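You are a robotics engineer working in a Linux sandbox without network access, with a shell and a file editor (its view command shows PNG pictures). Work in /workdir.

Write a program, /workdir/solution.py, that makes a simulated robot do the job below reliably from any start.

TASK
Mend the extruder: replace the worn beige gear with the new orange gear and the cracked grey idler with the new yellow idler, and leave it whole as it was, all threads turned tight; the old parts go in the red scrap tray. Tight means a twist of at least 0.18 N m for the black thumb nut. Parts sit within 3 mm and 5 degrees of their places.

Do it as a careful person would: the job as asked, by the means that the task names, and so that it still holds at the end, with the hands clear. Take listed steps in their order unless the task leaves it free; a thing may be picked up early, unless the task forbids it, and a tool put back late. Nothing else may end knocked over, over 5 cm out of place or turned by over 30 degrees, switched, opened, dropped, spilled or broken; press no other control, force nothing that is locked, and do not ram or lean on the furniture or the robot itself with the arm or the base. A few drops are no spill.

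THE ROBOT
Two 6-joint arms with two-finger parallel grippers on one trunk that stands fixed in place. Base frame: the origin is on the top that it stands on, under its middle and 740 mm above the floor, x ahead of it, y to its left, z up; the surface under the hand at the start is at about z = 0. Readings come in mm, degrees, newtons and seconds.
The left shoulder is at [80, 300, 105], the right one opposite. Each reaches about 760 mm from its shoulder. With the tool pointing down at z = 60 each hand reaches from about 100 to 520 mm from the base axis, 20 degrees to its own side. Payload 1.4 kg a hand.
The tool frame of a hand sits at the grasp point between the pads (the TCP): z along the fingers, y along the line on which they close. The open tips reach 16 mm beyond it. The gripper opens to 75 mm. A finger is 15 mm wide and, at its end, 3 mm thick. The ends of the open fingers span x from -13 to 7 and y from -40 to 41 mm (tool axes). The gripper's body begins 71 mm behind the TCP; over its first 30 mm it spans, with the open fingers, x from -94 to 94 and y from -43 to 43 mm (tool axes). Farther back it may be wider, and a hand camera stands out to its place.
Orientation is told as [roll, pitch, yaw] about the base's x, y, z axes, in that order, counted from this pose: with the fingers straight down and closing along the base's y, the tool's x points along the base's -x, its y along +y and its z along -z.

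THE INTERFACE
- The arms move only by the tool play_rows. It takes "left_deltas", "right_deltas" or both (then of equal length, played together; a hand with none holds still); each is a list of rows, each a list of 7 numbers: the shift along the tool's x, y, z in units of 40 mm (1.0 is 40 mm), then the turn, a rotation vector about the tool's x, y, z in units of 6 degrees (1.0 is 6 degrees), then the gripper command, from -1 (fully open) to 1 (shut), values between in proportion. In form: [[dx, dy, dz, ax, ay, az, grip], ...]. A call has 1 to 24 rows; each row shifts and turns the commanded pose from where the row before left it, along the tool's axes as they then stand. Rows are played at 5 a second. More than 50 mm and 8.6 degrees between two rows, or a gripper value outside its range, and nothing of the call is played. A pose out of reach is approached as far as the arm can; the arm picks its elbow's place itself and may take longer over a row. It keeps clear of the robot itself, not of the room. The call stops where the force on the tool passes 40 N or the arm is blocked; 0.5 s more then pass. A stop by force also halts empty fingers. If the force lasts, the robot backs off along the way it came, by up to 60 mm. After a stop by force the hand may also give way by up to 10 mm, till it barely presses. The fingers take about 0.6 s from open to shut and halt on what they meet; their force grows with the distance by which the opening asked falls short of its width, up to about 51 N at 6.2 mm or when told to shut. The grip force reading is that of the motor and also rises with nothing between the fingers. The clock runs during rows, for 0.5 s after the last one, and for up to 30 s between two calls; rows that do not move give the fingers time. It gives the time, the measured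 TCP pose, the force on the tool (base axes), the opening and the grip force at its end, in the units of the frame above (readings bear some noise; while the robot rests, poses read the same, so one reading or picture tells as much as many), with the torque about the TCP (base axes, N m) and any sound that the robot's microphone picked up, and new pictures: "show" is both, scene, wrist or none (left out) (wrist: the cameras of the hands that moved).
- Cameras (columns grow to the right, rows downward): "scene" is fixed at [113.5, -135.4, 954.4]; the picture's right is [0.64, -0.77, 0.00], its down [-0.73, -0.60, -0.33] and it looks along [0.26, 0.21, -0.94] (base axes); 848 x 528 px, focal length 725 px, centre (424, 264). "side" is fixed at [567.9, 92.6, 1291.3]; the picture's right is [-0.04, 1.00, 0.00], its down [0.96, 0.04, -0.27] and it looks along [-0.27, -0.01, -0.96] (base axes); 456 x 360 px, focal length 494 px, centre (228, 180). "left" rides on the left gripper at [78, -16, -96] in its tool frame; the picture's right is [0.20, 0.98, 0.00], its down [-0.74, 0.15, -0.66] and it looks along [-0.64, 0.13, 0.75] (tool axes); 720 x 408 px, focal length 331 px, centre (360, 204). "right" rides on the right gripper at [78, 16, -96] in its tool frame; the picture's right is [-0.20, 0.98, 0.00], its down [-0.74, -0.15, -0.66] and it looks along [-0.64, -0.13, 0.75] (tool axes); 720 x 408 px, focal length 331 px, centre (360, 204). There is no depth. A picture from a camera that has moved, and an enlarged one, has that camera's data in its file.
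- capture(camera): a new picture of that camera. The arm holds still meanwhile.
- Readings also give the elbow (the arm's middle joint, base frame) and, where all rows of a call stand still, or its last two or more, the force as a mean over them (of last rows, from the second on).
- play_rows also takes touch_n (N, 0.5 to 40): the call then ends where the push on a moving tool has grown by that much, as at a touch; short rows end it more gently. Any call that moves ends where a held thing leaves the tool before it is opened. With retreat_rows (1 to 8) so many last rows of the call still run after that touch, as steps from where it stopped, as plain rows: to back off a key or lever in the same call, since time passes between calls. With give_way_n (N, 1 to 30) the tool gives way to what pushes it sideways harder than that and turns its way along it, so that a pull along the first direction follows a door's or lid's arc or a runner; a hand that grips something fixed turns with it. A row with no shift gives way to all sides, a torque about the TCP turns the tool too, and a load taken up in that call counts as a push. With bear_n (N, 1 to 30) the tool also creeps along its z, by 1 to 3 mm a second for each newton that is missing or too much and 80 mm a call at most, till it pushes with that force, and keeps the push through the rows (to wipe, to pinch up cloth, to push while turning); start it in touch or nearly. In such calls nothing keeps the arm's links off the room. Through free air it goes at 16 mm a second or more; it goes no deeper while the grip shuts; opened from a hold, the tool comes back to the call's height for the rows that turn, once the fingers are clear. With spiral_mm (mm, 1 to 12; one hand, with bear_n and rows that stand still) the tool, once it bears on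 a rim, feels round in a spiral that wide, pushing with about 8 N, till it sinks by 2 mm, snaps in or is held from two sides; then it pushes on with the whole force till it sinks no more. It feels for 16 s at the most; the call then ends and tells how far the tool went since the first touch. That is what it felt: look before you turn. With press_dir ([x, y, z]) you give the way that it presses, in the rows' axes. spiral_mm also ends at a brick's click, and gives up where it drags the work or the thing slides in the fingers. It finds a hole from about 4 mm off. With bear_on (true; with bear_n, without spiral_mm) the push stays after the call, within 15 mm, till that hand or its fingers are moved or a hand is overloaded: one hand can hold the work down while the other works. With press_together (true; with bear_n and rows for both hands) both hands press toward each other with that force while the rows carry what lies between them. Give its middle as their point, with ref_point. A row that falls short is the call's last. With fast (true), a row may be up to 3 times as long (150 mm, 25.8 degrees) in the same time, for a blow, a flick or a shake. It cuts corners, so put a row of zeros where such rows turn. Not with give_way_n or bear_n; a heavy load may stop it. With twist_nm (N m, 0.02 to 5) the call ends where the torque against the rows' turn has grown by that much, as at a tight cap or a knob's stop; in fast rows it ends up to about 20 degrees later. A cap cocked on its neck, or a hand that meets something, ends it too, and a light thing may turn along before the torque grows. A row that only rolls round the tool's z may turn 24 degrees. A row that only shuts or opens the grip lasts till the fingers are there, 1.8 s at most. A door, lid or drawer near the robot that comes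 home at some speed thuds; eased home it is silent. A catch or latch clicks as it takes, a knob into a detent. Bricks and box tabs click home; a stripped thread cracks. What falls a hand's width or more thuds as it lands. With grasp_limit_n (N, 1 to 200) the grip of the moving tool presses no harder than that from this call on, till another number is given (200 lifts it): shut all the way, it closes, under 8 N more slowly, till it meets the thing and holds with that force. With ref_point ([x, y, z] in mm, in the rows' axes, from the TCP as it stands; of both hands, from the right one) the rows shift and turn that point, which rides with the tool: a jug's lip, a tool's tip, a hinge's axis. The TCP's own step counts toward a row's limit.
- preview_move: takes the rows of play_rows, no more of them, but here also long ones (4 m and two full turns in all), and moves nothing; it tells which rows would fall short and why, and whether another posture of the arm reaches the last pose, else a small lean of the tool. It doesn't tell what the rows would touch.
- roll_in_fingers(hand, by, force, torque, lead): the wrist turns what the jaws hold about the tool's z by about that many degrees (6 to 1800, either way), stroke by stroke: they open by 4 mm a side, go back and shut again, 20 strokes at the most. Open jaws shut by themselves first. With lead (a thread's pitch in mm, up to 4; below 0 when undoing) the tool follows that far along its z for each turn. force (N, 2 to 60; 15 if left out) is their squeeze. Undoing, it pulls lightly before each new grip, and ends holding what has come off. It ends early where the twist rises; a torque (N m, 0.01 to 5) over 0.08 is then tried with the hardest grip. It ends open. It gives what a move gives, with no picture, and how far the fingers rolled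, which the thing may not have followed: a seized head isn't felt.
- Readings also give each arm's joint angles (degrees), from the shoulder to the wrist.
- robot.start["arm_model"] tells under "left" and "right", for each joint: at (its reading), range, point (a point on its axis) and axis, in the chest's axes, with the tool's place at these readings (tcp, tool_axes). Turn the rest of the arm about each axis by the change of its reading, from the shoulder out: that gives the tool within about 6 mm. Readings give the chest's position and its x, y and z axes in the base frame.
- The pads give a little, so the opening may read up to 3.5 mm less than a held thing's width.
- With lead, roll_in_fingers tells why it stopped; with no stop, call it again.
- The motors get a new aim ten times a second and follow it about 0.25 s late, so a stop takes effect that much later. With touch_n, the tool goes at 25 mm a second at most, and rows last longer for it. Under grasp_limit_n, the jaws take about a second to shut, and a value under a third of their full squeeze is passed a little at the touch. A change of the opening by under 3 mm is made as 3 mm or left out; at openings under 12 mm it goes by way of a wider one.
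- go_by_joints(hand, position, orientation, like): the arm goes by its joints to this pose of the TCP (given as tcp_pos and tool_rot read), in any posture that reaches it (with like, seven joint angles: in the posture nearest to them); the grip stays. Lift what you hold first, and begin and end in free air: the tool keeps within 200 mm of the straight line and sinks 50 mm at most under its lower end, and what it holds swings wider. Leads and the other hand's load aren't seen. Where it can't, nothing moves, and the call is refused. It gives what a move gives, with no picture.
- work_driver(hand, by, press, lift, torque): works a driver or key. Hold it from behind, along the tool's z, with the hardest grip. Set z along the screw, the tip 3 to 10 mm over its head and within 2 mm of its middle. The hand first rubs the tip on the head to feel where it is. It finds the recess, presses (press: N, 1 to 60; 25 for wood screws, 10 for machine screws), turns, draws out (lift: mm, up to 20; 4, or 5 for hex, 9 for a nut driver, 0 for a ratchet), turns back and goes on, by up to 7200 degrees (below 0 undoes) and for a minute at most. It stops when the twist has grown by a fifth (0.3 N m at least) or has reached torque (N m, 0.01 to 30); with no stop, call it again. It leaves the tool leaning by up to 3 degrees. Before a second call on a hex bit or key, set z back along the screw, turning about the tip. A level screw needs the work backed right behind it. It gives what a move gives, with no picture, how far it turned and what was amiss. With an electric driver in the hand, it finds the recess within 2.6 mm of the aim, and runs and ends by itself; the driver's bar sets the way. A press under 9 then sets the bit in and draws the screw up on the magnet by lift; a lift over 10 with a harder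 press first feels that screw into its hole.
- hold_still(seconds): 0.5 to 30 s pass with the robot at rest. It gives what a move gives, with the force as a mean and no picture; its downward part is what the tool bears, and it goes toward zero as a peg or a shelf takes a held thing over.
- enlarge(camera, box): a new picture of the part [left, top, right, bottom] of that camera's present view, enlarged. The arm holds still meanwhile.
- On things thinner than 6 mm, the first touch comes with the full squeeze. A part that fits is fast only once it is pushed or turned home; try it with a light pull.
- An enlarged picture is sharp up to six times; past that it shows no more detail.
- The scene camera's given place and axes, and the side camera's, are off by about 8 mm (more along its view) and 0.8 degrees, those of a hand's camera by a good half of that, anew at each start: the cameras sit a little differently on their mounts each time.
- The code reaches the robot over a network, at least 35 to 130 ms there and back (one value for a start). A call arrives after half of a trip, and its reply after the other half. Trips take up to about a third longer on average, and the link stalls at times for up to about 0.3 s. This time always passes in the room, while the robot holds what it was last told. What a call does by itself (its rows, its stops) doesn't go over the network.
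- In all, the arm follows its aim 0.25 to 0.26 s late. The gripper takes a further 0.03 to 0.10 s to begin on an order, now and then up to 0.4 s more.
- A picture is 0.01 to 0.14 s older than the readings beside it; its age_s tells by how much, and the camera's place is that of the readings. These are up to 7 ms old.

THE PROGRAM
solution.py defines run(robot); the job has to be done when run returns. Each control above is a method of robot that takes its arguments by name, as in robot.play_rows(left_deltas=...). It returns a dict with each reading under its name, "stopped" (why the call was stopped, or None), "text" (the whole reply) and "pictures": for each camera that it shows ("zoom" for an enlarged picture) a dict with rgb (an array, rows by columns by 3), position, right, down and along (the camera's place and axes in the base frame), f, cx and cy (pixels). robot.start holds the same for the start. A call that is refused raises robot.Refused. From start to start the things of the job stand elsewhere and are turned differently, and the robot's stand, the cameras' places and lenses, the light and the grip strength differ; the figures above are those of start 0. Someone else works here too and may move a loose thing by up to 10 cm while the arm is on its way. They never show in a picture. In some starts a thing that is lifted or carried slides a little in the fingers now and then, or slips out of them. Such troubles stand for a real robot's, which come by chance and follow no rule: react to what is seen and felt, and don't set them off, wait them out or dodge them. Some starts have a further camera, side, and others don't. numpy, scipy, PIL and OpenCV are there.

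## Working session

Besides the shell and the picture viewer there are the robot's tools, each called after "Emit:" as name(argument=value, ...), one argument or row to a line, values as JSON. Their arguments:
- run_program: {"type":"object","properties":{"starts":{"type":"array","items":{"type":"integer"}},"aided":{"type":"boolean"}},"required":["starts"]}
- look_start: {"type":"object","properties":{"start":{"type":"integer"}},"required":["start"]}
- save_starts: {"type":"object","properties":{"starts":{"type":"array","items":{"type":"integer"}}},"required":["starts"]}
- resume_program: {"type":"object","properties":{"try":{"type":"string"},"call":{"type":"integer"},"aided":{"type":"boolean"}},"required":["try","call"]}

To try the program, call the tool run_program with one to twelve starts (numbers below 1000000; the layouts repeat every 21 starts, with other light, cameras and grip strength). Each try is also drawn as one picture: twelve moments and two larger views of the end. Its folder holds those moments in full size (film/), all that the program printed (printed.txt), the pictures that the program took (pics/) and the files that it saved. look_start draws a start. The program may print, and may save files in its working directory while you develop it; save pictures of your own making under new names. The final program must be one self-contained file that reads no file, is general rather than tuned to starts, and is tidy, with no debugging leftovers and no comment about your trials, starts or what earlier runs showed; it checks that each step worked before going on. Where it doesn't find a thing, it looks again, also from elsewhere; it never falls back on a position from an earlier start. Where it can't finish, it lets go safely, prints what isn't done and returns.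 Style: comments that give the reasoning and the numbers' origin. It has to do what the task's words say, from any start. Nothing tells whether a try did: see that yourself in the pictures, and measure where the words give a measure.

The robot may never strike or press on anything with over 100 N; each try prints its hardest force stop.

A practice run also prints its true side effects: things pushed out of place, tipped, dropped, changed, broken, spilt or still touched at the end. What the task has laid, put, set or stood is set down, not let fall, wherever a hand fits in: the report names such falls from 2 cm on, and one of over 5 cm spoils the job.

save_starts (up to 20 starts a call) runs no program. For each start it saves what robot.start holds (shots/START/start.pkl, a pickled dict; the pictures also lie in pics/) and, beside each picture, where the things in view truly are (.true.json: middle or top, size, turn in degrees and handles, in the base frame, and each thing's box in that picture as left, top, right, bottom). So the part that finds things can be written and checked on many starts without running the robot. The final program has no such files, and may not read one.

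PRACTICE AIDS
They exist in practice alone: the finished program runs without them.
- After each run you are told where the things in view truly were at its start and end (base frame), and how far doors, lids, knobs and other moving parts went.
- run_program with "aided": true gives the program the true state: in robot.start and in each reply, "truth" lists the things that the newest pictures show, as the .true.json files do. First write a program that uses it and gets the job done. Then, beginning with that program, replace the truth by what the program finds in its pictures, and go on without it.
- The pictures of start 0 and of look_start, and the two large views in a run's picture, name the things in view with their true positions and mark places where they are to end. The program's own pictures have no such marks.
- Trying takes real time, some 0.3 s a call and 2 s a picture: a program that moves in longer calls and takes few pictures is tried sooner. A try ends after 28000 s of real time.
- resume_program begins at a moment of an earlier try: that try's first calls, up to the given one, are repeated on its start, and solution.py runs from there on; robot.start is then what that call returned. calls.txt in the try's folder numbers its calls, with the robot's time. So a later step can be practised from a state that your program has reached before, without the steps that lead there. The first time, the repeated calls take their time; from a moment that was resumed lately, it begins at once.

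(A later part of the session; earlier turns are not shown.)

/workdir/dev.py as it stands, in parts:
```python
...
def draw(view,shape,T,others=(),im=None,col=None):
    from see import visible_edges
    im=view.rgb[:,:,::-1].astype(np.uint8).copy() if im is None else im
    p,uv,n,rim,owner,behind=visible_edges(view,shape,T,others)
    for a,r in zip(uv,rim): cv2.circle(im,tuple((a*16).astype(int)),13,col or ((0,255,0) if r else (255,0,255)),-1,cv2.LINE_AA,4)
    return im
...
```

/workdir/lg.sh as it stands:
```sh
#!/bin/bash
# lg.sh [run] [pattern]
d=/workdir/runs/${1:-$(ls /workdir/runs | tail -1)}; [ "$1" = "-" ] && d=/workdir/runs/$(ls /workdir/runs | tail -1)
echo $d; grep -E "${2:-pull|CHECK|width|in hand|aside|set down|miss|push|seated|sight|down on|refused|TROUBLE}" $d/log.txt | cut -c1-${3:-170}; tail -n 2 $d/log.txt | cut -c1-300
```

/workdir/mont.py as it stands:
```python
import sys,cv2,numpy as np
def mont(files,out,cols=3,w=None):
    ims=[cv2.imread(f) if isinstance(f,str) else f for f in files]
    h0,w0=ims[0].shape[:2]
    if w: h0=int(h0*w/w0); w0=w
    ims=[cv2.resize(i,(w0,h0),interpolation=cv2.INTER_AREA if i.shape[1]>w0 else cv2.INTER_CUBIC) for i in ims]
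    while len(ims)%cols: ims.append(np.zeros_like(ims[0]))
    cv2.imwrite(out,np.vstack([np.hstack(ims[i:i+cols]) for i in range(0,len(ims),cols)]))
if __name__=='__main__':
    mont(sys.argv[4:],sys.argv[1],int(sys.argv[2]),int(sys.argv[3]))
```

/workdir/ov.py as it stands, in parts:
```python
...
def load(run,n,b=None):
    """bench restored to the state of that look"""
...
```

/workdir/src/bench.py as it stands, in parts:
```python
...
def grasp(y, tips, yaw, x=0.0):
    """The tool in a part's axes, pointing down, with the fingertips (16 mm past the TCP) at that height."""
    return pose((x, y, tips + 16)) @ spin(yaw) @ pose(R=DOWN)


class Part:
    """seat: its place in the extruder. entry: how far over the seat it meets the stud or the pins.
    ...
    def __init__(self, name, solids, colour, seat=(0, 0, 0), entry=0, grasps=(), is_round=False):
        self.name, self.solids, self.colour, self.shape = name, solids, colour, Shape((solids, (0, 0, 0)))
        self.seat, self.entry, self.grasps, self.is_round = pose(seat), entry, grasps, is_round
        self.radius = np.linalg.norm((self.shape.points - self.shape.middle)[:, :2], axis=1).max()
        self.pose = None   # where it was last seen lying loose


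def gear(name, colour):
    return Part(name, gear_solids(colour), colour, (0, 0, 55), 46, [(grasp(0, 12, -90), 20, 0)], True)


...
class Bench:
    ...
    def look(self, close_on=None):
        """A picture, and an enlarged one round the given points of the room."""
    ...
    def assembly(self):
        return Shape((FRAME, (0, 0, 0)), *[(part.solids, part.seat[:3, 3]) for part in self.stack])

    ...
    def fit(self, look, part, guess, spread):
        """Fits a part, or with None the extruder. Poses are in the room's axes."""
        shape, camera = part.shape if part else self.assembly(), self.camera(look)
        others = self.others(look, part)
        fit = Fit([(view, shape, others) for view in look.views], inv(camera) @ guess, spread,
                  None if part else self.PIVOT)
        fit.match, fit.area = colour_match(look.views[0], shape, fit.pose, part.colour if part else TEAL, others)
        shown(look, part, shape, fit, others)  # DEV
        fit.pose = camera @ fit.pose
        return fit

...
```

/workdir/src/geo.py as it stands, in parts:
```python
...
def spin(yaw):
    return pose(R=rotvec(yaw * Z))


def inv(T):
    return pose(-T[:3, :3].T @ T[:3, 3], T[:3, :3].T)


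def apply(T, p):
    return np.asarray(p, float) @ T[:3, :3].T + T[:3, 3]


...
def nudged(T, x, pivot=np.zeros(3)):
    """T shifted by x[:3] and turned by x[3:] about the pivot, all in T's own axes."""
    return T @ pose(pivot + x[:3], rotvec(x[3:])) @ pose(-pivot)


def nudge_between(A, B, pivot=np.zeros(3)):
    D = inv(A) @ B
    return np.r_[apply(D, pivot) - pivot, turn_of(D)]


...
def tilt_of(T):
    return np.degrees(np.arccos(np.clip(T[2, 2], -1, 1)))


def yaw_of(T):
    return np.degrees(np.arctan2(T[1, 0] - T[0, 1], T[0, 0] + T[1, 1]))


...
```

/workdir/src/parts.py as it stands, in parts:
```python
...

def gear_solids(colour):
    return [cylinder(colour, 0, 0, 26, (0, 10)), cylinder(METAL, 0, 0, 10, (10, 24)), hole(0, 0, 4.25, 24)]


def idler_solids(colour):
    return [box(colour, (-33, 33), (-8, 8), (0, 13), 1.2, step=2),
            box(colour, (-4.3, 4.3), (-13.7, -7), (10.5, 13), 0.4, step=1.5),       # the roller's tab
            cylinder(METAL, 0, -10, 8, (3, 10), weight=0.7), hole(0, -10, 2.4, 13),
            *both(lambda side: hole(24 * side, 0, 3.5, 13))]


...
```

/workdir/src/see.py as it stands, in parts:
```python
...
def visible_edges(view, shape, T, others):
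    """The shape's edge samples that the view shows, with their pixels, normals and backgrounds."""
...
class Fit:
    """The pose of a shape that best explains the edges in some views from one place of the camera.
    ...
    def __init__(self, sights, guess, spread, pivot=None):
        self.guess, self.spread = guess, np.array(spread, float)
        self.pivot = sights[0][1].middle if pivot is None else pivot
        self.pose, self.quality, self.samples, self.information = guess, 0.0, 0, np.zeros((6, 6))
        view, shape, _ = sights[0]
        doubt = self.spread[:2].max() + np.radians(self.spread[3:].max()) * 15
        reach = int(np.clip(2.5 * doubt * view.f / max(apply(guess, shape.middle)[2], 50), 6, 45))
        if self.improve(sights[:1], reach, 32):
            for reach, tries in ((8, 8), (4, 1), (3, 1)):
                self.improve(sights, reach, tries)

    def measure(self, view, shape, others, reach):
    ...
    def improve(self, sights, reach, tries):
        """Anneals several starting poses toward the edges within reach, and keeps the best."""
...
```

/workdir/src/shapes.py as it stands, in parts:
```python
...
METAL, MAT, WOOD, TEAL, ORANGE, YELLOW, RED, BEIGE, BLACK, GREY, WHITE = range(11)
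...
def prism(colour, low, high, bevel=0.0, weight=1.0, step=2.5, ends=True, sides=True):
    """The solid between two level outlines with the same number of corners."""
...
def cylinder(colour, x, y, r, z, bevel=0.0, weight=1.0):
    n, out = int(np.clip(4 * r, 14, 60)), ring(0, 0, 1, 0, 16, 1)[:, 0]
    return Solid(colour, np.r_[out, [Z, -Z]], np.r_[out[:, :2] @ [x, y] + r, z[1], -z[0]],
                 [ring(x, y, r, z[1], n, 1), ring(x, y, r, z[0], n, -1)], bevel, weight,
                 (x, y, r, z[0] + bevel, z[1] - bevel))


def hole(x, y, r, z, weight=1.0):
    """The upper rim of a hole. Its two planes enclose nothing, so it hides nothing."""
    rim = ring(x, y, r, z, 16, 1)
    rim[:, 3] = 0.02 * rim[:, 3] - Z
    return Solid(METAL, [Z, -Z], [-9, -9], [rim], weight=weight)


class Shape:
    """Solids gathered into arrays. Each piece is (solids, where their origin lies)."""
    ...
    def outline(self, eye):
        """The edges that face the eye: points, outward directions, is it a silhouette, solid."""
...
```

```bash
cd /workdir; ./lg.sh - "LOOK|fit|CHECK|width|in hand|aside|set down|miss|push|seated|sight|down on|refused"
```

```text
/workdir/runs/015_start0
LOOK 17 t 293.80 tcp [292.83 -84.49 135.11]
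  fit 17 scrap tray q 0.98 n 65 match 0.95 area 26124 [-13.48  -0.37   1.25  -0.63   1.55   0.09]
  fit 17 scrap tray q 0.98 n 65 match 0.95 area 26138 [13.62  0.36  1.29  0.68 -1.44  0.07]
  fit 17 scrap tray q 0.95 n 64 match 0.95 area 26196 [14.02  2.33  1.45  0.95 -1.45 14.99]
  fit 17 scrap tray q 0.96 n 65 match 0.95 area 26192 [-14.04  -2.38   1.3   -0.93   1.29  15.03]
down on scrap tray 0.93 [291.07 -78.31   5.25] (np.float64(0.09010163459016785), np.float64(1.671822024592927))
LOOK 18 t 303.50 tcp [279.58 109.9  108.55]
  fit 18 extruder q 0.80 n 1310 match 0.69 area 11642 [-0.57 -1.    0.85  0.05  0.14 -0.03]
  hover miss [ 0.01  0.85  3.51  0.53  0.57 -0.13]
LOOK 19 t 306.40 tcp [279.59 109.96 111.37]
  fit 19 extruder q 0.79 n 1316 match 0.64 area 11409 [-0.36 -0.97  0.21  0.03  0.17 -0.1 ]
  hover miss [ 0.22  0.56 -0.03 -0.2  -0.32  0.18]
  grasp miss [-0.61  0.02 -2.62 -0.31 -0.33 -0.22]
  width 65.30
LOOK 20 t 318.50 tcp [275.91 112.85 156.41]
  fit 20 old idler q 0.79 n 402 match 0.00 area 6975 [ 0.04  0.08 -3.26 -1.09  0.79 -0.61]
  in hand old idler [-0.04 -0.   22.35] [ 0.79 -1.09  0.61]
  set down 7.40 3.42
LOOK 21 t 333.20 tcp [307.26 -69.21  52.74]
CHECKPOINT call 179 t 333.20 stack ['old gear'] held None real 251.63
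LOOK 22 t 342.70 tcp [290.88 -76.84 128.84]
  fit 22 scrap tray q 0.87 n 87 match 0.78 area 38738 [-1.55 -0.03  0.25  0.2   0.4   0.26]
  fit 22 scrap tray q 0.87 n 87 match 0.78 area 38737 [ 1.55  0.04  0.25 -0.2  -0.4   0.26]
  fit 22 scrap tray q 0.87 n 87 match 0.78 area 38717 [ 3.48 -1.29  0.25 -0.28 -0.61 15.13]
  fit 22 scrap tray q 0.87 n 87 match 0.78 area 38716 [-3.5   1.29  0.24  0.27  0.59 15.14]
down on scrap tray 0.67 [293.25 -78.02   4.25] (np.float64(0.26352488902552507), np.float64(0.44576713811319113))
LOOK 23 t 354.20 tcp [280.08  79.82 109.72]
  fit 23 extruder q 0.77 n 1077 match 0.85 area 17553 [-0.48 -0.51  0.33 -0.17  0.13 -0.11]
  hover miss [-0.39  1.25 -1.31 -0.5  -0.53  0.16]
  grasp miss [-1.33 -0.2  -3.79 -0.71 -0.54  0.06]
  width 19.00
LOOK 24 t 366.60 tcp [276.43  82.01 160.32]
  fit 24 old gear q 0.65 n 276 match 0.61 area 6196 [ 0.56 -0.83 -6.15 -2.51 -0.74 -0.02]
  in hand old gear [-1.36  0.72 34.13] [-0.74 -2.51  0.02]
  set down 6.13 2.14
LOOK 25 t 381.40 tcp [245.24 -76.1   56.88]
CHECKPOINT call 209 t 381.40 stack [] held None real 288.87
LOOK 26 t 393.90 tcp [330.5  251.14 136.61]
  fit 26 new gear q 0.74 n 178 match 0.99 area 4065 [-0.38  2.86  6.48 -2.37 -0.41 -1.47]
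down on new gear 0.63 [326.67 249.72  10.5 ] (np.float64(-1.4738452987594761), np.float64(2.408448308096961))
LOOK 27 t 402.50 tcp [326.74 251.36  63.8 ]
  fit 27 new gear q 0.61 n 350 match 0.92 area 6372 [ 0.82 -0.58 -0.46  1.27  0.36  0.  ]
  hover miss [ 1.97 -0.71 -0.74 -0.76 -2.59  0.01]
LOOK 28 t 405.30 tcp [326.46 249.45  63.52]
  fit 28 new gear q 0.61 n 348 match 0.91 area 6653 [-0.16  1.33  1.67 -1.38 -0.28  0.  ]
  hover miss [-0.98 -0.85  1.21 -0.11 -0.17 -0.14]
  grasp miss [-0.41 -0.56 -1.29  0.19  0.03  0.07]
  width 18.70
LOOK 29 t 416.90 tcp [323.1  250.49 155.89]
  fit 29 new gear q 0.45 n 276 match 0.90 area 6323 [ 0.21 -0.28 -2.93  2.22  0.07  0.  ]
  in hand new gear [ 0.19  0.2  30.92] [ 0.07  2.22 -0.  ]
LOOK 30 t 422.80 tcp [279.39  81.3  136.44]
  fit 30 new gear q 0.45 n 272 match 0.94 area 5662 [ 0.83 -4.76 -4.92 -2.82 -0.04 -0.  ]
  in hand new gear [-4.97  1.03 36.04] [ 0.04 -0.6  -0.  ]
  fit 30 extruder q 0.84 n 412 match 0.88 area 15677 [-0.24 -0.07  1.34 -0.31 -0.17 -0.12]
  line miss [ 1.84 -5.46 -5.81 -2.58 -0.26  0.07]
LOOK 31 t 425.90 tcp [277.84  84.95 142.56]
  fit 31 new gear q 0.49 n 270 match 0.97 area 5500 [-0.13 -0.87 -0.7  -3.06  0.79  0.  ]
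  in hand new gear [-6.49  0.74 36.7 ] [ 0.82 -3.66  0.  ]
  fit 31 extruder q 0.81 n 463 match 0.88 area 13315 [-0.65  0.07 -0.03 -0.09 -0.02 -0.13]
  line miss [ 0.2  -1.98  0.82 -3.33  0.76  0.06]
LOOK 32 t 428.80 tcp [277.45  84.49 142.12]
  fit 32 new gear q 0.45 n 274 match 0.98 area 5383 [ 0.21 -0.59 -0.94  0.91 -0.19 -0.  ]
  in hand new gear [-6.94  0.98 37.62] [ 0.63 -2.75  0.  ]
  fit 32 extruder q 0.88 n 501 match 0.89 area 12426 [-0.58  0.51 -0.16 -0.11  0.04 -0.26]
  line miss [ 0.63 -1.13 -0.66  1.01 -0.35  0.08]
LOOK 33 t 431.60 tcp [277.32  85.63 139.45]
  fit 33 new gear q 0.45 n 274 match 0.98 area 5351 [ 0.12 -0.17 -0.25 -0.22 -0.06  0.  ]
  in hand new gear [-7.18  1.12 37.86] [ 0.57 -2.98  0.  ]
  fit 33 extruder q 0.85 n 521 match 0.89 area 12320 [-0.71  0.55  0.21  0.05  0.09 -0.06]
  line miss [ 0.37 -0.74 -3.87  0.04  0.26  0.03]
LOOK 34 t 434.50 tcp [276.67  86.2  141.94]
  fit 34 new gear q 0.53 n 270 match 0.97 area 5320 [ 0.23 -0.3  -0.22 -1.03 -1.1  -0.  ]
  in hand new gear [-7.7   1.58 38.05] [-0.53 -4.01 -0.03]
  fit 34 extruder q 0.87 n 523 match 0.87 area 12162 [-0.71  0.53  0.2  -0.1   0.02 -0.11]
  line miss [ 0.19 -0.49 -1.61 -0.65 -0.88 -0.03]
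  push 38 39.99 [  2.79   0.24 -39.9   -0.28  -0.53   0.08] [1.9, 0.3, 2.0]
  push 30 37.21 [  2.8   -0.   -37.11  -0.49  -0.34   0.18] [4.6, -5.2, 10.6]
  push 22 36.73 [  3.07   0.01 -36.61  -1.19  -0.56  -0.03] [2.6, -3.6, 12.1]
LOOK 35 t 441.90 tcp [277.68  86.89 130.29]
  fit 35 new gear q 0.49 n 272 match 0.98 area 5297 [-0.15 -0.09 -0.08  0.    0.27  0.  ]
  in hand new gear [-7.79  1.37 38.12] [-0.26 -4.   -0.02]
  fit 35 extruder q 0.85 n 580 match 0.84 area 12544 [-0.24  0.15 -0.84 -0.11  0.12 -0.01]
  seated [ 0.48  0.38 37.76 -0.53 -1.02 -0.14]
LOOK 36 t 450.40 tcp [277.16  86.95 146.43]
  fit 36 new gear q 0.48 n 270 match 0.96 area 5319 [-0.02  0.22  0.29  0.18 -0.25  0.  ]
  in hand new gear [-7.52  1.41 37.85] [-0.52 -3.82 -0.03]
  fit 36 extruder q 0.83 n 517 match 0.87 area 11631 [-0.84  0.47  0.03 -0.    0.04 -0.11]
  line miss [ 0.41  0.57  3.28 -0.24 -0.49  0.  ]
LOOK 37 t 453.20 tcp [276.38  86.73 142.96]
  fit 37 new gear q 0.51 n 268 match 0.97 area 5280 [ 0.08 -0.33 -0.48 -0.02 -0.4   0.  ]
  in hand new gear [-7.88  1.58 38.31] [-0.91 -3.84 -0.04]
  fit 37 extruder q 0.85 n 538 match 0.87 area 11538 [-0.78  0.71 -0.35 -0.05  0.06 -0.18]
  line miss [-0.49  0.06 -0.29  0.21 -0.42  0.4 ]
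  push 38 38.19 [  1.58   0.18 -38.18  -0.21  -0.28   0.18] [0.8, -0.1, 1.7]
  push 30 37.40 [  0.92   0.22 -37.43  -0.52  -0.08   0.27] [4.1, -5.2, 10.8]
  push 22 36.92 [  1.3    0.12 -36.93  -1.32  -0.7    0.27] [2.9, -3.3, 13.6]
LOOK 38 t 460.70 tcp [278.16  85.77 130.13]
  fit 38 new gear q 0.51 n 270 match 0.97 area 5327 [ 0.04  0.13  0.18 -0.07 -0.2  -0.  ]
  in hand new gear [-7.75  1.66 38.14] [-1.11 -3.9  -0.05]
  fit 38 extruder q 0.87 n 569 match 0.85 area 12892 [-0.29 -0.06 -0.68 -0.12  0.17 -0.02]
  seated [ 1.14 -0.84 37.55 -0.7  -1.61 -0.49]
LOOK 39 t 469.10 tcp [277.66  85.1  145.13]
  fit 39 new gear q 0.46 n 268 match 0.97 area 5309 [-0.   -0.04 -0.04 -0.08  0.06 -0.  ]
  in hand new gear [-7.82  1.64 38.17] [-1.05 -3.98 -0.05]
  fit 39 extruder q 0.86 n 482 match 0.86 area 12263 [-0.91  1.18  0.06  0.05  0.06 -0.12]
  line miss [ 0.7  -2.39  1.69 -0.41 -0.15 -0.13]
LOOK 40 t 471.90 tcp [277.28  86.58 141.47]
  fit 40 new gear q 0.53 n 268 match 0.96 area 5270 [ 0.07 -0.17 -0.27  0.15 -0.44 -0.  ]
  in hand new gear [-7.97  1.81 38.43] [-1.49 -3.83 -0.06]
  fit 40 extruder q 0.84 n 546 match 0.82 area 11773 [-0.66  0.57  0.07 -0.03  0.1  -0.1 ]
  line miss [ 0.2  -0.16 -2.23  0.21 -0.45  0.16]
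  push 38 37.29 [  3.28  -1.62 -37.12   0.06   0.23   0.11] [1.9, -0.6, 3.7]
  push 30 36.90 [  2.75  -1.4  -36.77  -0.15   0.43   0.2 ] [2.8, -4.0, 9.9]
  push 22 36.42 [  2.93  -1.69 -36.27  -0.85  -0.09   0.2 ] [2.8, -4.4, 14.4]
LOOK 41 t 479.30 tcp [276.99  87.48 130.07]
  fit 41 new gear q 0.51 n 270 match 0.96 area 5344 [-0.02  0.38  0.5  -0.04  0.25 -0.  ]
  in hand new gear [-7.57  1.73 37.96] [-1.24 -3.87 -0.05]
  fit 41 extruder q 0.85 n 619 match 0.81 area 12489 [-0.32  0.01 -0.84 -0.06  0.14 -0.  ]
  seated [-0.58  1.33 37.83 -0.1  -0.62 -0.35]
  seated [-0.58  1.33 37.83 -0.1  -0.62 -0.35]
  play 6 [-0.02 -1.09  1.01 -0.84 -0.12 -0.19] [-4.2, 5.7, -1.8] -0.03 18.70 None 
```

```bash
cd /workdir && cat ov.py | head -50; python3 ov.py 015_start0 19 23 28 29 30 35 -z
```

```text
from dev import *
import bench as B, arm as A
from bench import *
from mont import mont
for m in (A,B): m.say=lambda *a:None; m.shown=lambda *a:None
class R: pass
def mk():
    r=R(); r.start=pickle.load(open('/workdir/shots/0/start.pkl','rb')); return Bench(r,Arm(r))
def rd(run): return run if '/' in run else sorted(glob.glob(f'/workdir/runs/{run}*'))[-1]
def load(run,n,b=None):
    """bench restored to the state of that look"""
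    d=pickle.load(open(f'{rd(run)}/look{n:03d}.pkl','rb')); b=b or mk()
    V=[View(dict(rgb=rgb,f=f,cx=c[0]+.5,cy=c[1]+.5),mat) for rgb,f,c,mat in d['views']]
    l=Look(V[0],d['q'],d['opening']); l.views=V; l.cam=d['camera']; b.camera=lambda look:look.cam
    P={p.name:p for p in b.parts}; b.mount=d['mount']; b.extruder=d['extruder']; b.stack=[P[k] for k in d['stack']]
    b.held=P.get(d['held']); b.in_hand=d['in_hand']; b.arm.error=d['error']
    for k,v in d['poses'].items(): P[k].pose=v
    f=f'{rd(run)}/fits{n:03d}.pkl'; l.fits=pickle.load(open(f,'rb')) if os.path.exists(f) else {}
    return b,l
def overlay(b,l,plain=False):
    P={p.name:p for p in b.parts+[b.tray]}; out=[]
    for v in l.views:
        im=v.rgb[:,:,::-1].astype(np.uint8).copy()
        for k,(q,T) in ({} if plain else l.fits).items():
            p=P.get(k); draw(v,p.shape if p else b.assembly(),T,b.others(l,p),im,(255,255,255) if p and k[:3]!='old' and len(l.fits)>1 else None)
        out.append(im)
    return out
if __name__=='__main__':
    ims=[]; run=sys.argv[1]; opt=[a for a in sys.argv[2:] if a[0]=='-']
    for a in sys.argv[2:]:
        if a[0]=='-': continue
        if 'start' in a: run=a; continue
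        o=overlay(*load(run,int(a)),'-p' in opt); ims+=o[-1:] if '-z' in opt else o[:1] if '-w' in opt else o
    mont(ims,'/workdir/v/m1.png',2 if len(ims)<5 else 3,720 if len(ims)<5 else 600)
```

View /workdir/v/m1.png

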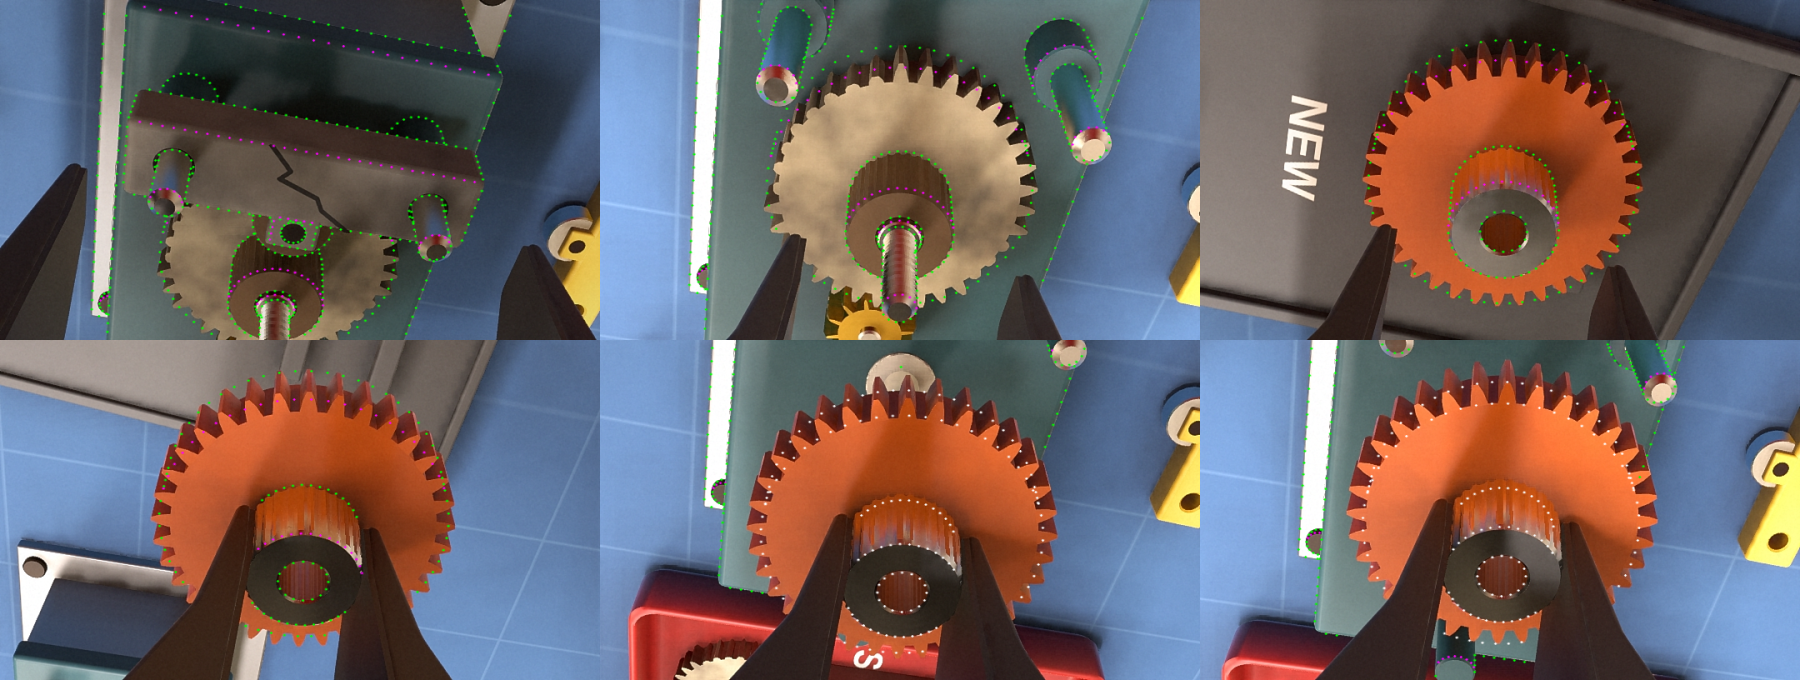

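```bash
cd /workdir && python3 ov.py 015_start0 23 28 20 25 -p -z; cp v/m1.png v/m2.png; python3 ov.py 015_start0 19 23 29 26 -p -w; grep -h -A12 '"orange gear"' shots/0/pics/*scene.true.json | tr -d ' \n' | cut -c1-300
```

```text
{"time_s":0.0,"things":[{"name":"orangegear","centre":[329.0,250.0,24.0],"size":[54.0,54.0,24.0],"yaw":66.0,"tilt":0,"foot_top_z":[12.0,36.0],"box":[292,193,331,231]},{"name":"yellowidler","centre":[376.0,65.0,6.0],"size":[26.0,66.0,13.0],"yaw":178.0,"tilt":0,"foot_top_z":[0.0,13.0],"box":[415,247,4
```

View /workdir/v/m2.png

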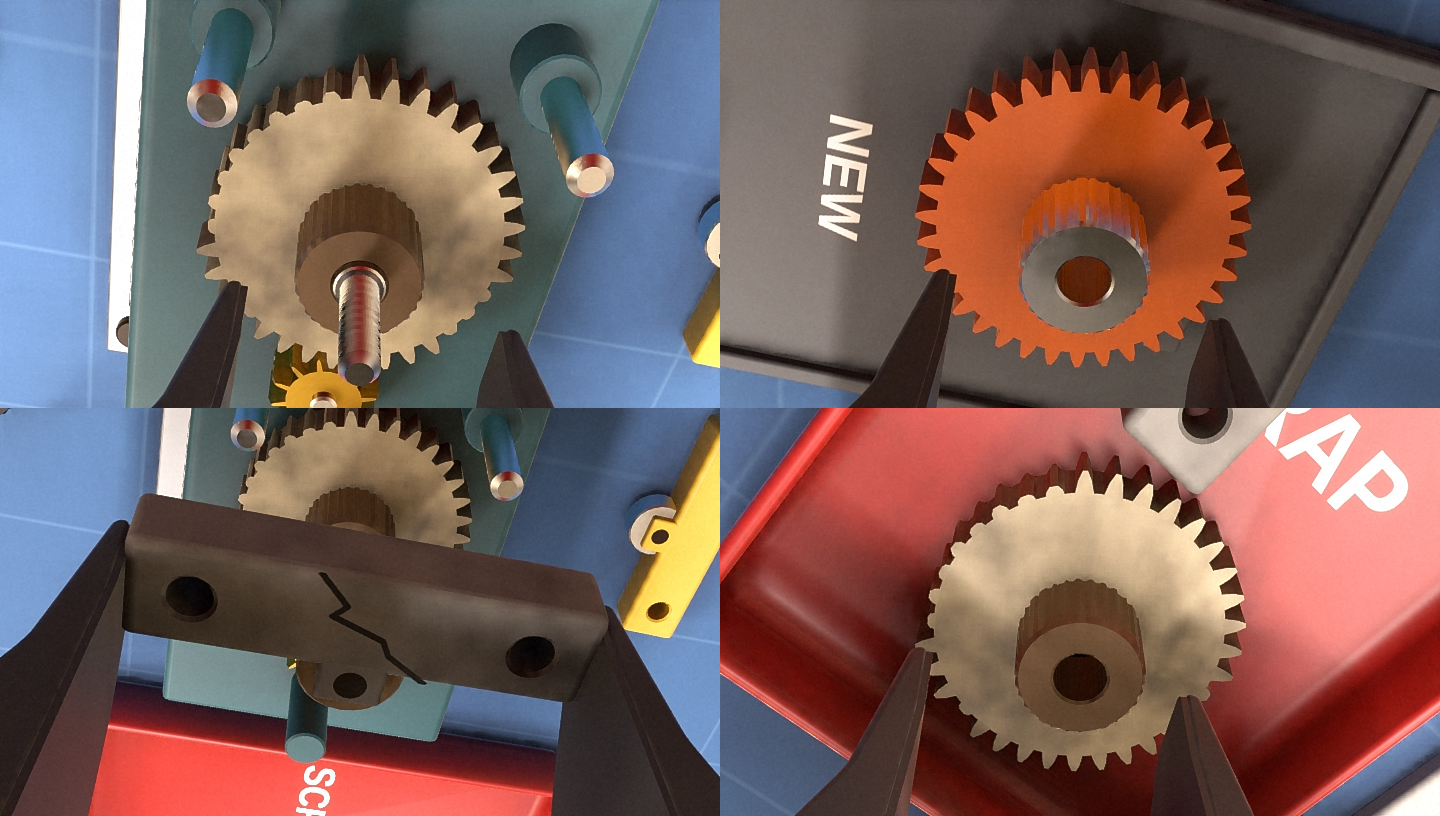

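View /workdir/v/m1.png

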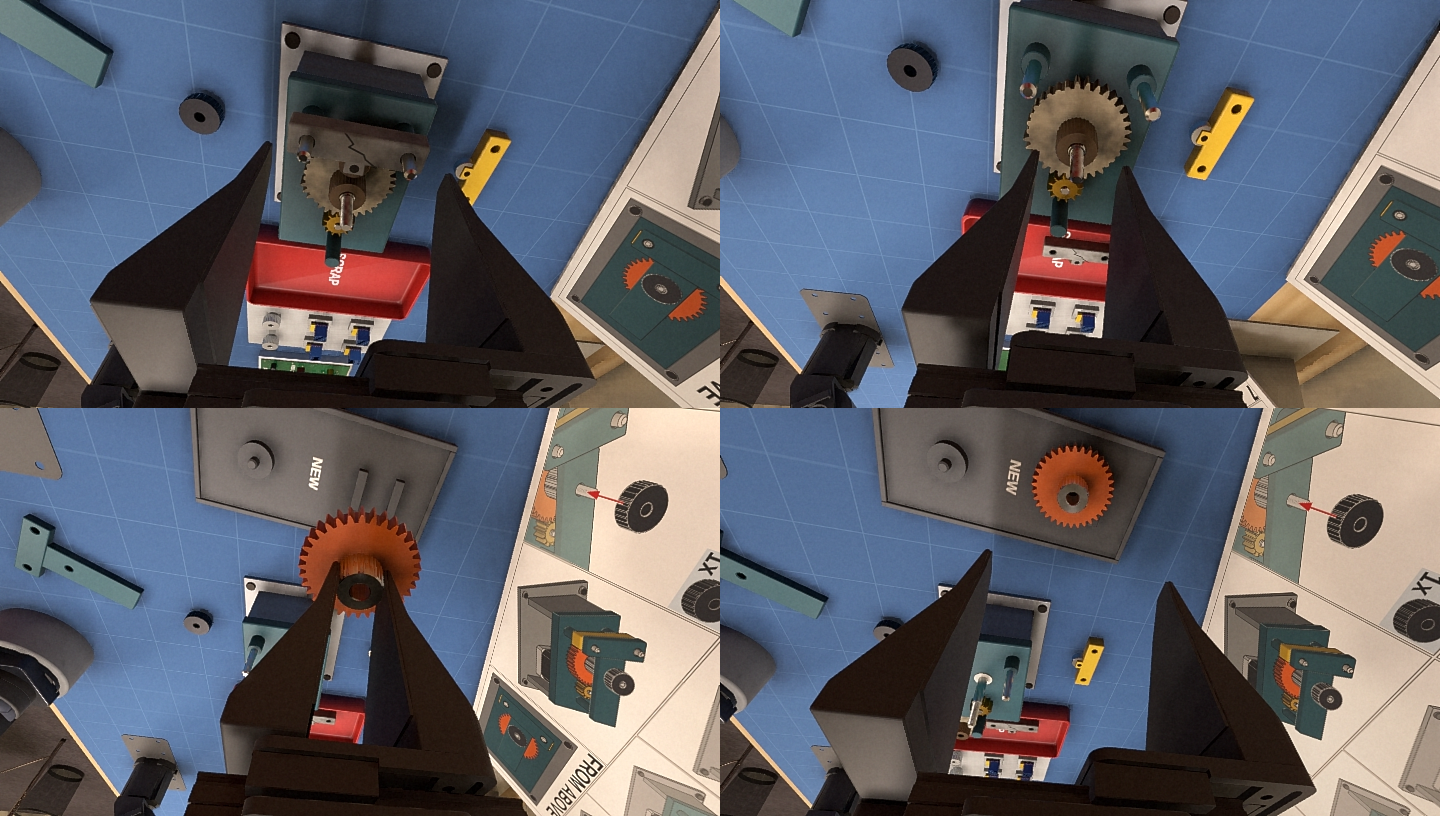

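```bash
cd /workdir && cat dev.py | head -40; cat > dims.py <<'EOF'
"""joint fit of shape parameters over several looks"""
from ov import *
from scipy.spatial import cKDTree
def dimfit(make,P,free,sights,iters=6,reach=5,spread=(3,3,3,3,3,3)):
    """sights: list of [view list, pose in camera, others, spread or None]"""
    for it in range(iters):
        sh=make(P); n=len(free); H=np.zeros((n+6*len(sights),)*2); g=np.zeros(len(H)); qs=[]
        alt=[make({**P,k:P[k]+1e-3}) for k in free]
        for i,s in enumerate(sights):
            views,T,others=s[:3]; sp=np.array(s[3] if len(s)>3 else spread,float)
            f=Fit.__new__(Fit); f.pose=T; f.pivot=sh.middle; tot=0;good=0
            for v in views:
                p,uv,normal,rim,owner,behind=visible_edges(v,sh,T,others)
                J,off,score,w=f.measure(v,sh,others,reach)
                eye=inv(T)[:3,3]; D=[]
                for a in alt:
                    pa,_,_,oa=a.outline(eye); j=cKDTree(np.c_[pa,oa*10]).query(np.c_[p,owner*10])[1]; d=(pa[j]-p)*1e3; d[np.abs(d).max(1)>60]=0
                    D.append((J[:,:3]*d).sum(1))
                A=np.zeros((len(J),len(H))); A[:,:n]=np.array(D).T.reshape(len(J),n); A[:,n+6*i:n+6*i+6]=J
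                sig=max(1.0,reach/2*0.7**it); near=score*np.exp(-.5*(off/sig)**2); t=near.sum(1); ww=w*t/(t+.15); r=(near*off).sum(1)/(t+1e-9)
                H+=A.T@(A*ww[:,None]); g+=A.T@(ww*r); tot+=w.sum(); good+=(score*(np.abs(off)<1.5)).max(1)@w
            H[n+6*i:n+6*i+6,n+6*i:n+6*i+6]+=np.diag(sp**-2); qs.append(good/tot)
        H[:n,:n]+=np.eye(n)*1.0
        x=np.linalg.solve(H,g)
        for k,d in zip(free,x): P[k]+=d
        for i,s in enumerate(sights): s[1]=nudged(s[1],x[n+6*i:n+6*i+6],sh.middle)
    sd=np.sqrt(np.diag(np.linalg.inv(H)))[:n]
    print(' '.join(f'{k}={P[k]:.2f}±{e:.2f}' for k,e in zip(free,sd)),'q',np.round(qs,2))
    return P
def show(make,P,sights,name='/workdir/v/m1.png',cols=2,w=720):
    ims=[]
    for s in sights:
        v=s[0][-1]; im=v.rgb[:,:,::-1].astype(np.uint8).copy(); draw(v,make(P),s[1],s[2],im,None); ims.append(im)
    mont(ims,name,cols,w)
EOF
cat > d1.py <<'EOF'
from dims import *
def make(P,col=ORANGE):
    teeth=[]
    for k in range(34):
        o=[(P['root']-.5,-P['w0']),(P['tip'],-P['w1']),(P['tip'],P['w1']),(P['root']-.5,P['w0'])]
        lv=[apply(spin(k*360/34),[(x,y,z) for x,y in o]) for z in (0,P['th'])]
        teeth.append(prism(col,*lv,step=1.5,sides=False))
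    return Shape(([cylinder(col,0,0,P['root'],(0,P['th']),weight=0),cylinder(METAL,0,0,P['hub'],(P['th'],P['top'])),hole(0,0,P['hole'],P['top']),*teeth],(0,0,0)))
P=dict(root=23.6,tip=27,w0=1.6,w1=.5,th=8,hub=9.8,top=24,hole=4.5)
S=[]
for n in (27,28,29,30,35):
    b,l=load('015_start0',n); part=b.new_gear; oth=b.others(l,part); T=l.fits['new gear'][1]
    if n>=30: T=S[2][1]
    best=max((Fit([(l.views[1],make(P),oth)],T@spin(a),[1,1,2,1.5,1.5,1.5]) for a in np.arange(4)*2.65),key=lambda f:f.quality)
    print(n,best.quality); S.append([l.views[1:],best.pose,oth])
for _ in range(2): dimfit(make,P,['root','w0','w1','th','hub','top','hole'],S)
for s,n in zip(S,(27,28,29,30,35)):
    b,l=load('015_start0',n); print(n,(b.mount@s[1])[:3,3],(l.cam@s[1])[:3,3],tilt_of(l.cam@s[1]))
show(make,P,S[1:])
EOF
python3 d1.py
```

```text
import os; os.environ["OMP_NUM_THREADS"]=os.environ["OPENBLAS_NUM_THREADS"]="1"
import sys,json,pickle,glob,os; sys.path.insert(0,'/workdir/src')
import numpy as np, cv2
np.set_printoptions(suppress=True,precision=2,linewidth=170)
def loadpic(f):
    d=json.load(open(f[:-4]+'.json')); d={k:(np.array(v) if isinstance(v,list) else v) for k,v in d.items()}
    d['rgb']=cv2.imread(f)[:,:,::-1].copy(); return d
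def back(c,u,v,z):
    r=c['along']+c['right']*(u-c['cx'])/c['f']+c['down']*(v-c['cy'])/c['f']
    return c['position']+r*(z-c['position'][2])/r[2]
def draw(view,shape,T,others=(),im=None,col=None):
    from see import visible_edges
    im=view.rgb[:,:,::-1].astype(np.uint8).copy() if im is None else im
    p,uv,n,rim,owner,behind=visible_edges(view,shape,T,others)
    for a,r in zip(uv,rim): cv2.circle(im,tuple((a*16).astype(int)),13,col or ((0,255,0) if r else (255,0,255)),-1,cv2.LINE_AA,4)
    return im
def readcam(p):
    from geo import pose,Rotation
    return pose(p['position'],Rotation.from_matrix(np.array([p['right'],p['down'],p['along']]).T).as_matrix())
def readtool(r):
    from geo import pose,Rotation,DOWN
    return pose(r['left_tcp_pos'],Rotation.from_euler('xyz',r['left_tool_rot'],degrees=True).as_matrix()@DOWN)
PAL=np.array([[0,0,0],[200,120,60],[90,160,200],[140,140,0],[0,110,255],[0,230,255],[0,0,200],[170,210,230],[20,20,20],[128,128,128],[255,255,255]],np.uint8)
27 0.7514937655818842
28 0.7290493389366182
29 0.6311930970821799
30 0.6179644106010677
35 0.5873857548032924
root=23.98±0.03 w0=1.51±0.02 w1=0.54±0.02 th=8.65±0.06 hub=9.88±0.02 top=24.18±0.09 hole=4.24±0.04 q [0.75 0.74 0.59 0.59 0.56]
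root=23.99±0.03 w0=1.51±0.02 w1=0.53±0.02 th=8.65±0.06 hub=9.88±0.02 top=23.63±0.08 hole=3.79±0.03 q [0.77 0.75 0.6  0.59 0.58]
27 [ 1.42 -0.31 50.78] [327.08 250.48  13.  ] 0.705039009467148
28 [ 1.12  0.61 50.36] [327.19 250.41  13.15] 0.6733950146673956
29 [ 0.33 -0.02 27.94] [322.09 251.22 127.98] 2.5448879707425838
30 [ 0.38 -0.01 27.86] [279.43  80.51 108.6 ] 2.256744151108315
35 [ 0.38 -0.01 27.81] [277.81  88.84 102.54] 3.2281826866954755
```

View /workdir/v/m1.png

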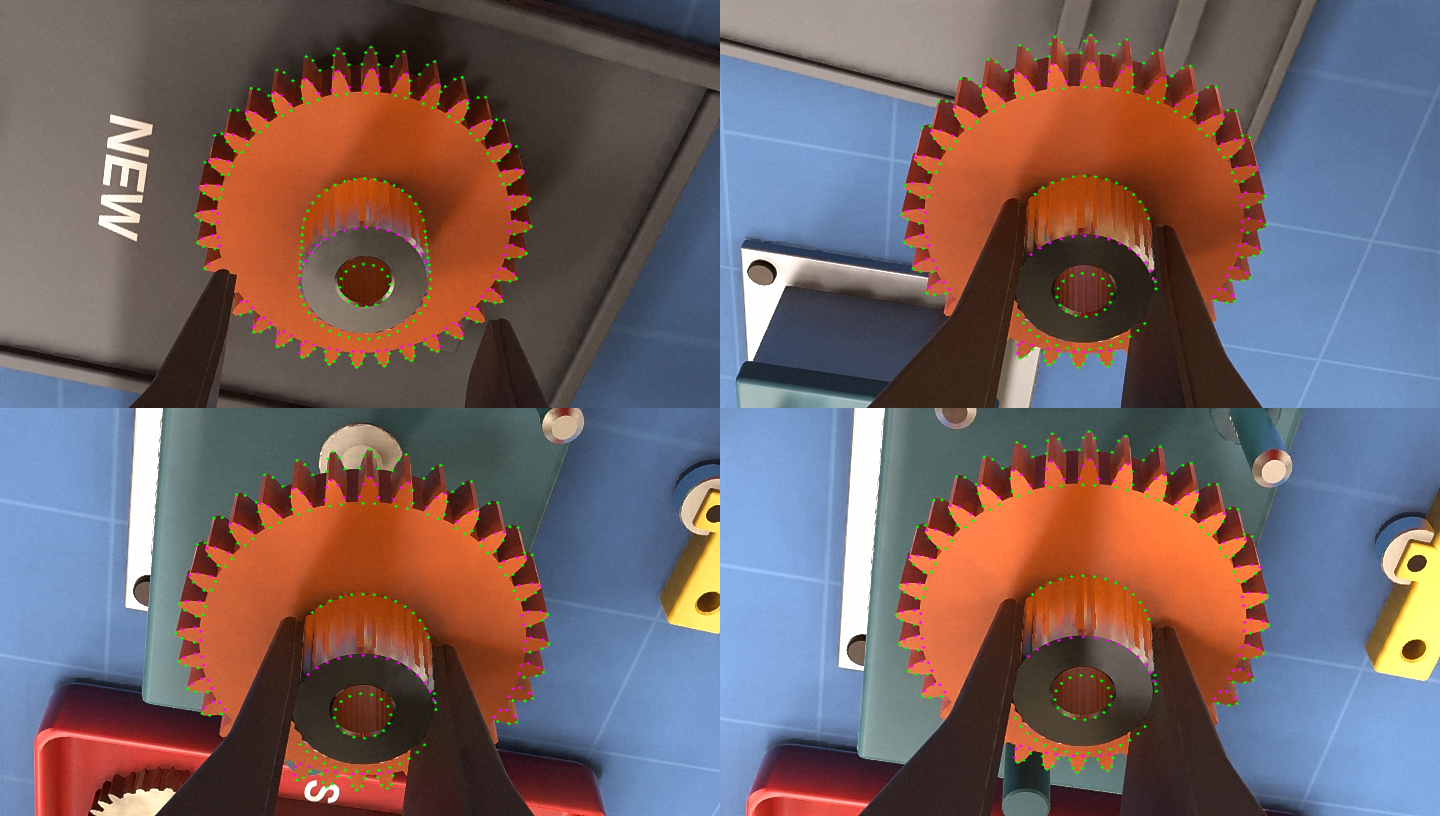

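```bash
cd /workdir && sed -i 's/top=24,hole=4.5/top=22,hole=4.8/' d1.py && python3 d1.py
```

```text
27 0.8262013621835044
28 0.7896321220305342
29 0.6575659597292542
30 0.6289344068756949
35 0.5980892773922079
root=23.98±0.03 w0=1.51±0.02 w1=0.54±0.02 th=8.64±0.06 hub=9.87±0.02 top=22.02±0.07 hole=4.17±0.03 q [0.86 0.84 0.7  0.7  0.67]
root=23.99±0.03 w0=1.51±0.02 w1=0.53±0.02 th=8.65±0.06 hub=9.88±0.02 top=22.01±0.07 hole=4.17±0.03 q [0.86 0.84 0.7  0.68 0.68]
27 [ 1.44 -0.31 50.75] [327.08 250.5   13.04] 0.5961319518736183
28 [ 1.1   0.62 50.39] [327.2  250.38  13.12] 0.5082937868630072
29 [ 0.36 -0.03 27.9 ] [322.08 251.25 128.02] 2.62559034084106
30 [ 0.35 -0.01 27.9 ] [279.43  80.49 108.55] 2.3000817552253565
35 [ 0.41 -0.02 27.78] [277.8   88.87 102.58] 3.28452805179081
```

View /workdir/v/m1.png

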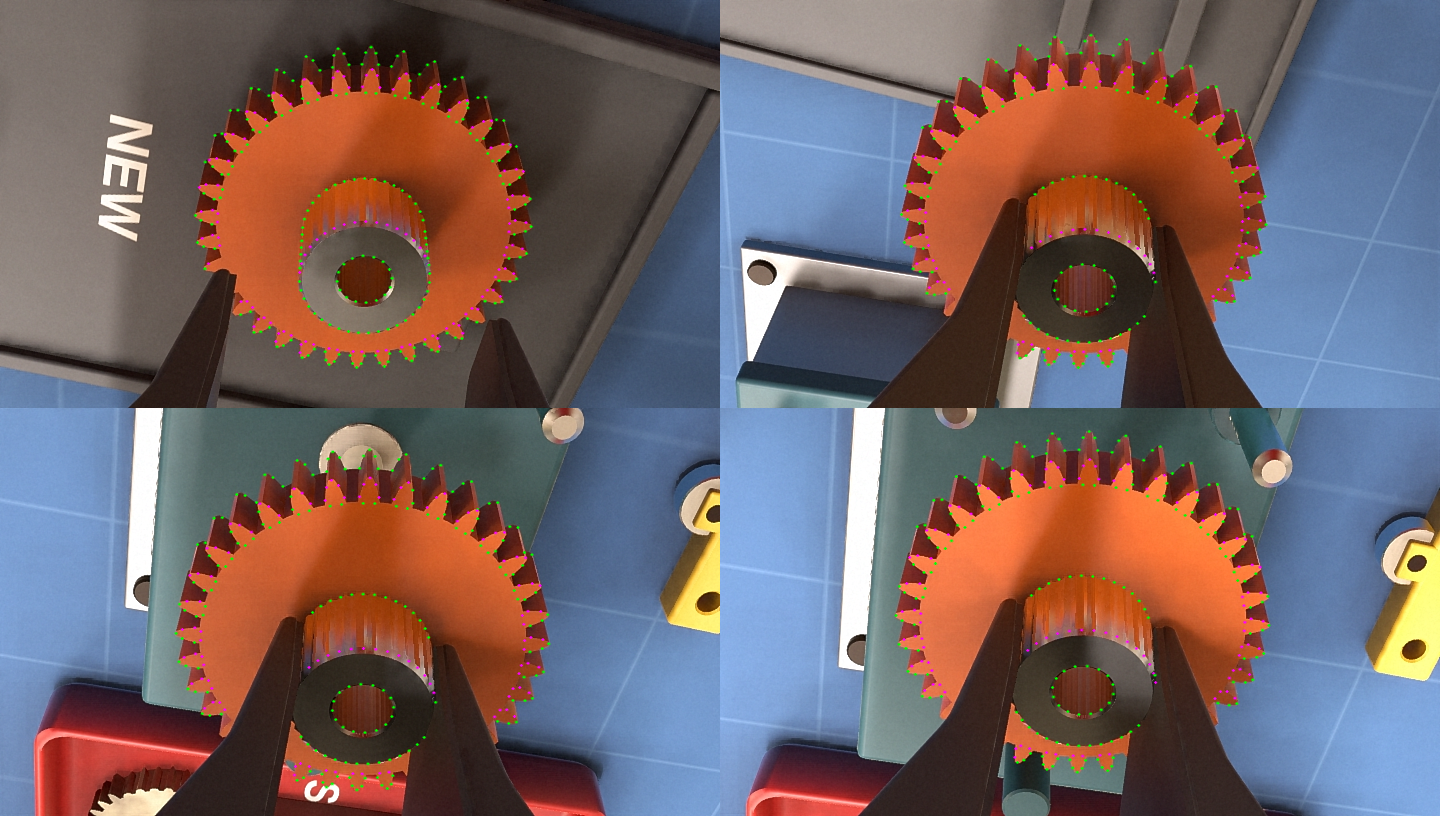

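```bash
cd /workdir && python3 - <<'EOF'
p='src/parts.py'; s=open(p).read()
a=s.index("def gear_solids"); b=s.index("def idler_solids")
s=s[:a]+'''TOOTH = 360 / 34   # degrees from one of the gear's teeth to the next
HUB = [cylinder(METAL, 0, 0, 9.9, (10.6, 24)), hole(0, 0, 4.2, 24)]


def gear_solids(colour):
    """As it looks from afar, where the teeth blur into a rim."""
    return [cylinder(colour, 0, 0, 26, (2, 10.6)), *HUB]


def toothed_solids(colour):
    tooth = [[(23.5, -1.5, z), (27, -0.53, z), (27, 0.53, z), (23.5, 1.5, z)] for z in (2, 10.6)]
    teeth = [prism(colour, *apply(spin(k * TOOTH), tooth), step=1.5, sides=False) for k in range(34)]
    return [cylinder(colour, 0, 0, 24, (2, 10.6), weight=0), *HUB, *teeth]


'''+s[b:]
open(p,'w').write(s)

p='src/bench.py'; s=open(p).read()
s=s.replace("        self.pose = None   # where it was last seen lying loose\n","        self.toothed = None   # a finer shape, for enlarged pictures\n        self.pose = None      # where it was last seen lying loose\n")
s=s.replace("""    return Part(name, gear_solids(colour), colour, (0, 0, 55), 46, [(grasp(0, 12, -90), 20, 0)], True)
""","""    part = Part(name, gear_solids(colour), colour, (0, 0, 55), 46, [(grasp(0, 12.5, -90), 20, 0)], True)
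    part.toothed = Shape((toothed_solids(colour), (0, 0, 0)))
    return part
""")
s=s.replace("""        fit = Fit([(view, shape, others) for view in look.views], inv(camera) @ guess, spread,
                  None if part else self.PIVOT)
""","""        sights = [(view, shape, others) for view in look.views]
        if part and part.toothed and len(sights) > 1:
            sights[1] = (look.views[1], part.toothed, others)
            fits = [Fit(sights, inv(camera) @ guess @ spin(phase * TOOTH / 4), [*spread[:5], TOOTH / 6])
                    for phase in (0, -1, 1, 2)]
            fit = max(fits, key=lambda f: f.quality)
        else:
            fit = Fit(sights, inv(camera) @ guess, spread, None if part else self.PIVOT)
""")
open(p,'w').write(s)

p='src/see.py'; s=open(p).read()
s=s.replace("""                self.improve(sights, reach, tries)
""","""                self.improve(sights if reach > 4 else sights[-1:] if self.fine else sights, reach, tries)
""") if False else s
open(p,'w').write(s)
p='ov.py'; s=open(p).read()
s=s.replace("draw(v,p.shape if p else b.assembly()","draw(v,((p.toothed if v is not l.views[0] else None) or p.shape) if p else b.assembly()")
open(p,'w').write(s)
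EOF
cat > d2.py <<'EOF'
from dims import *
import time
for n in (27,28,29,30,35):
    b,l=load('015_start0',n); part=b.new_gear
    rng=np.random.default_rng(n)
    T0=l.cam@l.fits['new gear'][1] if n<29 else l.cam@inv(b.mount)@inv(part.grasps[0][0])
    for k in range(4):
        t=time.time(); g=nudged(T0,rng.normal(size=6)*[2,2,2,2,2,9]); f=b.fit(l,part,g,[4,4,4,4,4,.01])
        print(n,round(f.quality,2),(b.mount@inv(l.cam)@f.pose)[:3,3],round(tilt_of(f.pose),1),round(yaw_of(f.pose)%TOOTH,1),round(time.time()-t,2))
b,l=load('015_start0',23); E=l.cam@l.fits['extruder'][1]; b.stack=[]
f=b.fit(l,b.old_gear,E@b.old_gear.seat,[1,1,2,.5,.5,.01]); print(f.quality,nudge_between(E@b.old_gear.seat,f.pose))
EOF
python3 d2.py
```

```text
27 0.79 [ 1.57 -0.36 52.61] 0.5 2.6 0.15
27 0.8 [ 1.57 -0.36 52.62] 0.5 2.6 0.14
27 0.78 [ 1.57 -0.36 52.62] 0.5 2.6 0.14
27 0.8 [ 1.58 -0.36 52.61] 0.5 2.6 0.14
28 0.79 [ 1.17  0.6  52.24] 0.4 2.6 0.14
28 0.78 [ 1.16  0.61 52.24] 0.4 2.6 0.14
28 0.79 [ 1.17  0.6  52.24] 0.4 2.6 0.16
28 0.79 [ 1.16  0.6  52.25] 0.5 2.6 0.16
29 0.63 [ 0.4  -0.05 29.82] 2.6 2.6 0.15
29 0.63 [ 0.38 -0.04 29.84] 2.6 2.6 0.15
29 0.63 [ 0.37 -0.04 29.85] 2.6 2.6 0.15
29 0.51 [-0.61  0.15 31.04] 2.6 2.6 0.15
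30 0.62 [ 0.42 -0.02 29.81] 2.2 4.3 0.15
30 0.63 [ 0.43 -0.02 29.8 ] 2.2 4.3 0.15
30 0.64 [ 0.47 -0.03 29.76] 2.2 4.3 0.15
30 0.61 [ 0.38 -0.02 29.85] 2.2 4.3 0.15
35 0.63 [ 0.43 -0.03 29.71] 3.3 4.3 0.16
35 0.63 [ 0.42 -0.03 29.73] 3.3 4.3 0.15
35 0.61 [ 0.45 -0.03 29.68] 3.3 4.3 0.14
35 0.61 [ 0.41 -0.02 29.74] 3.3 4.3 0.15
0.7505661382888205 [ 0.   -0.13 -0.22 -0.01  0.06 -5.28]
```

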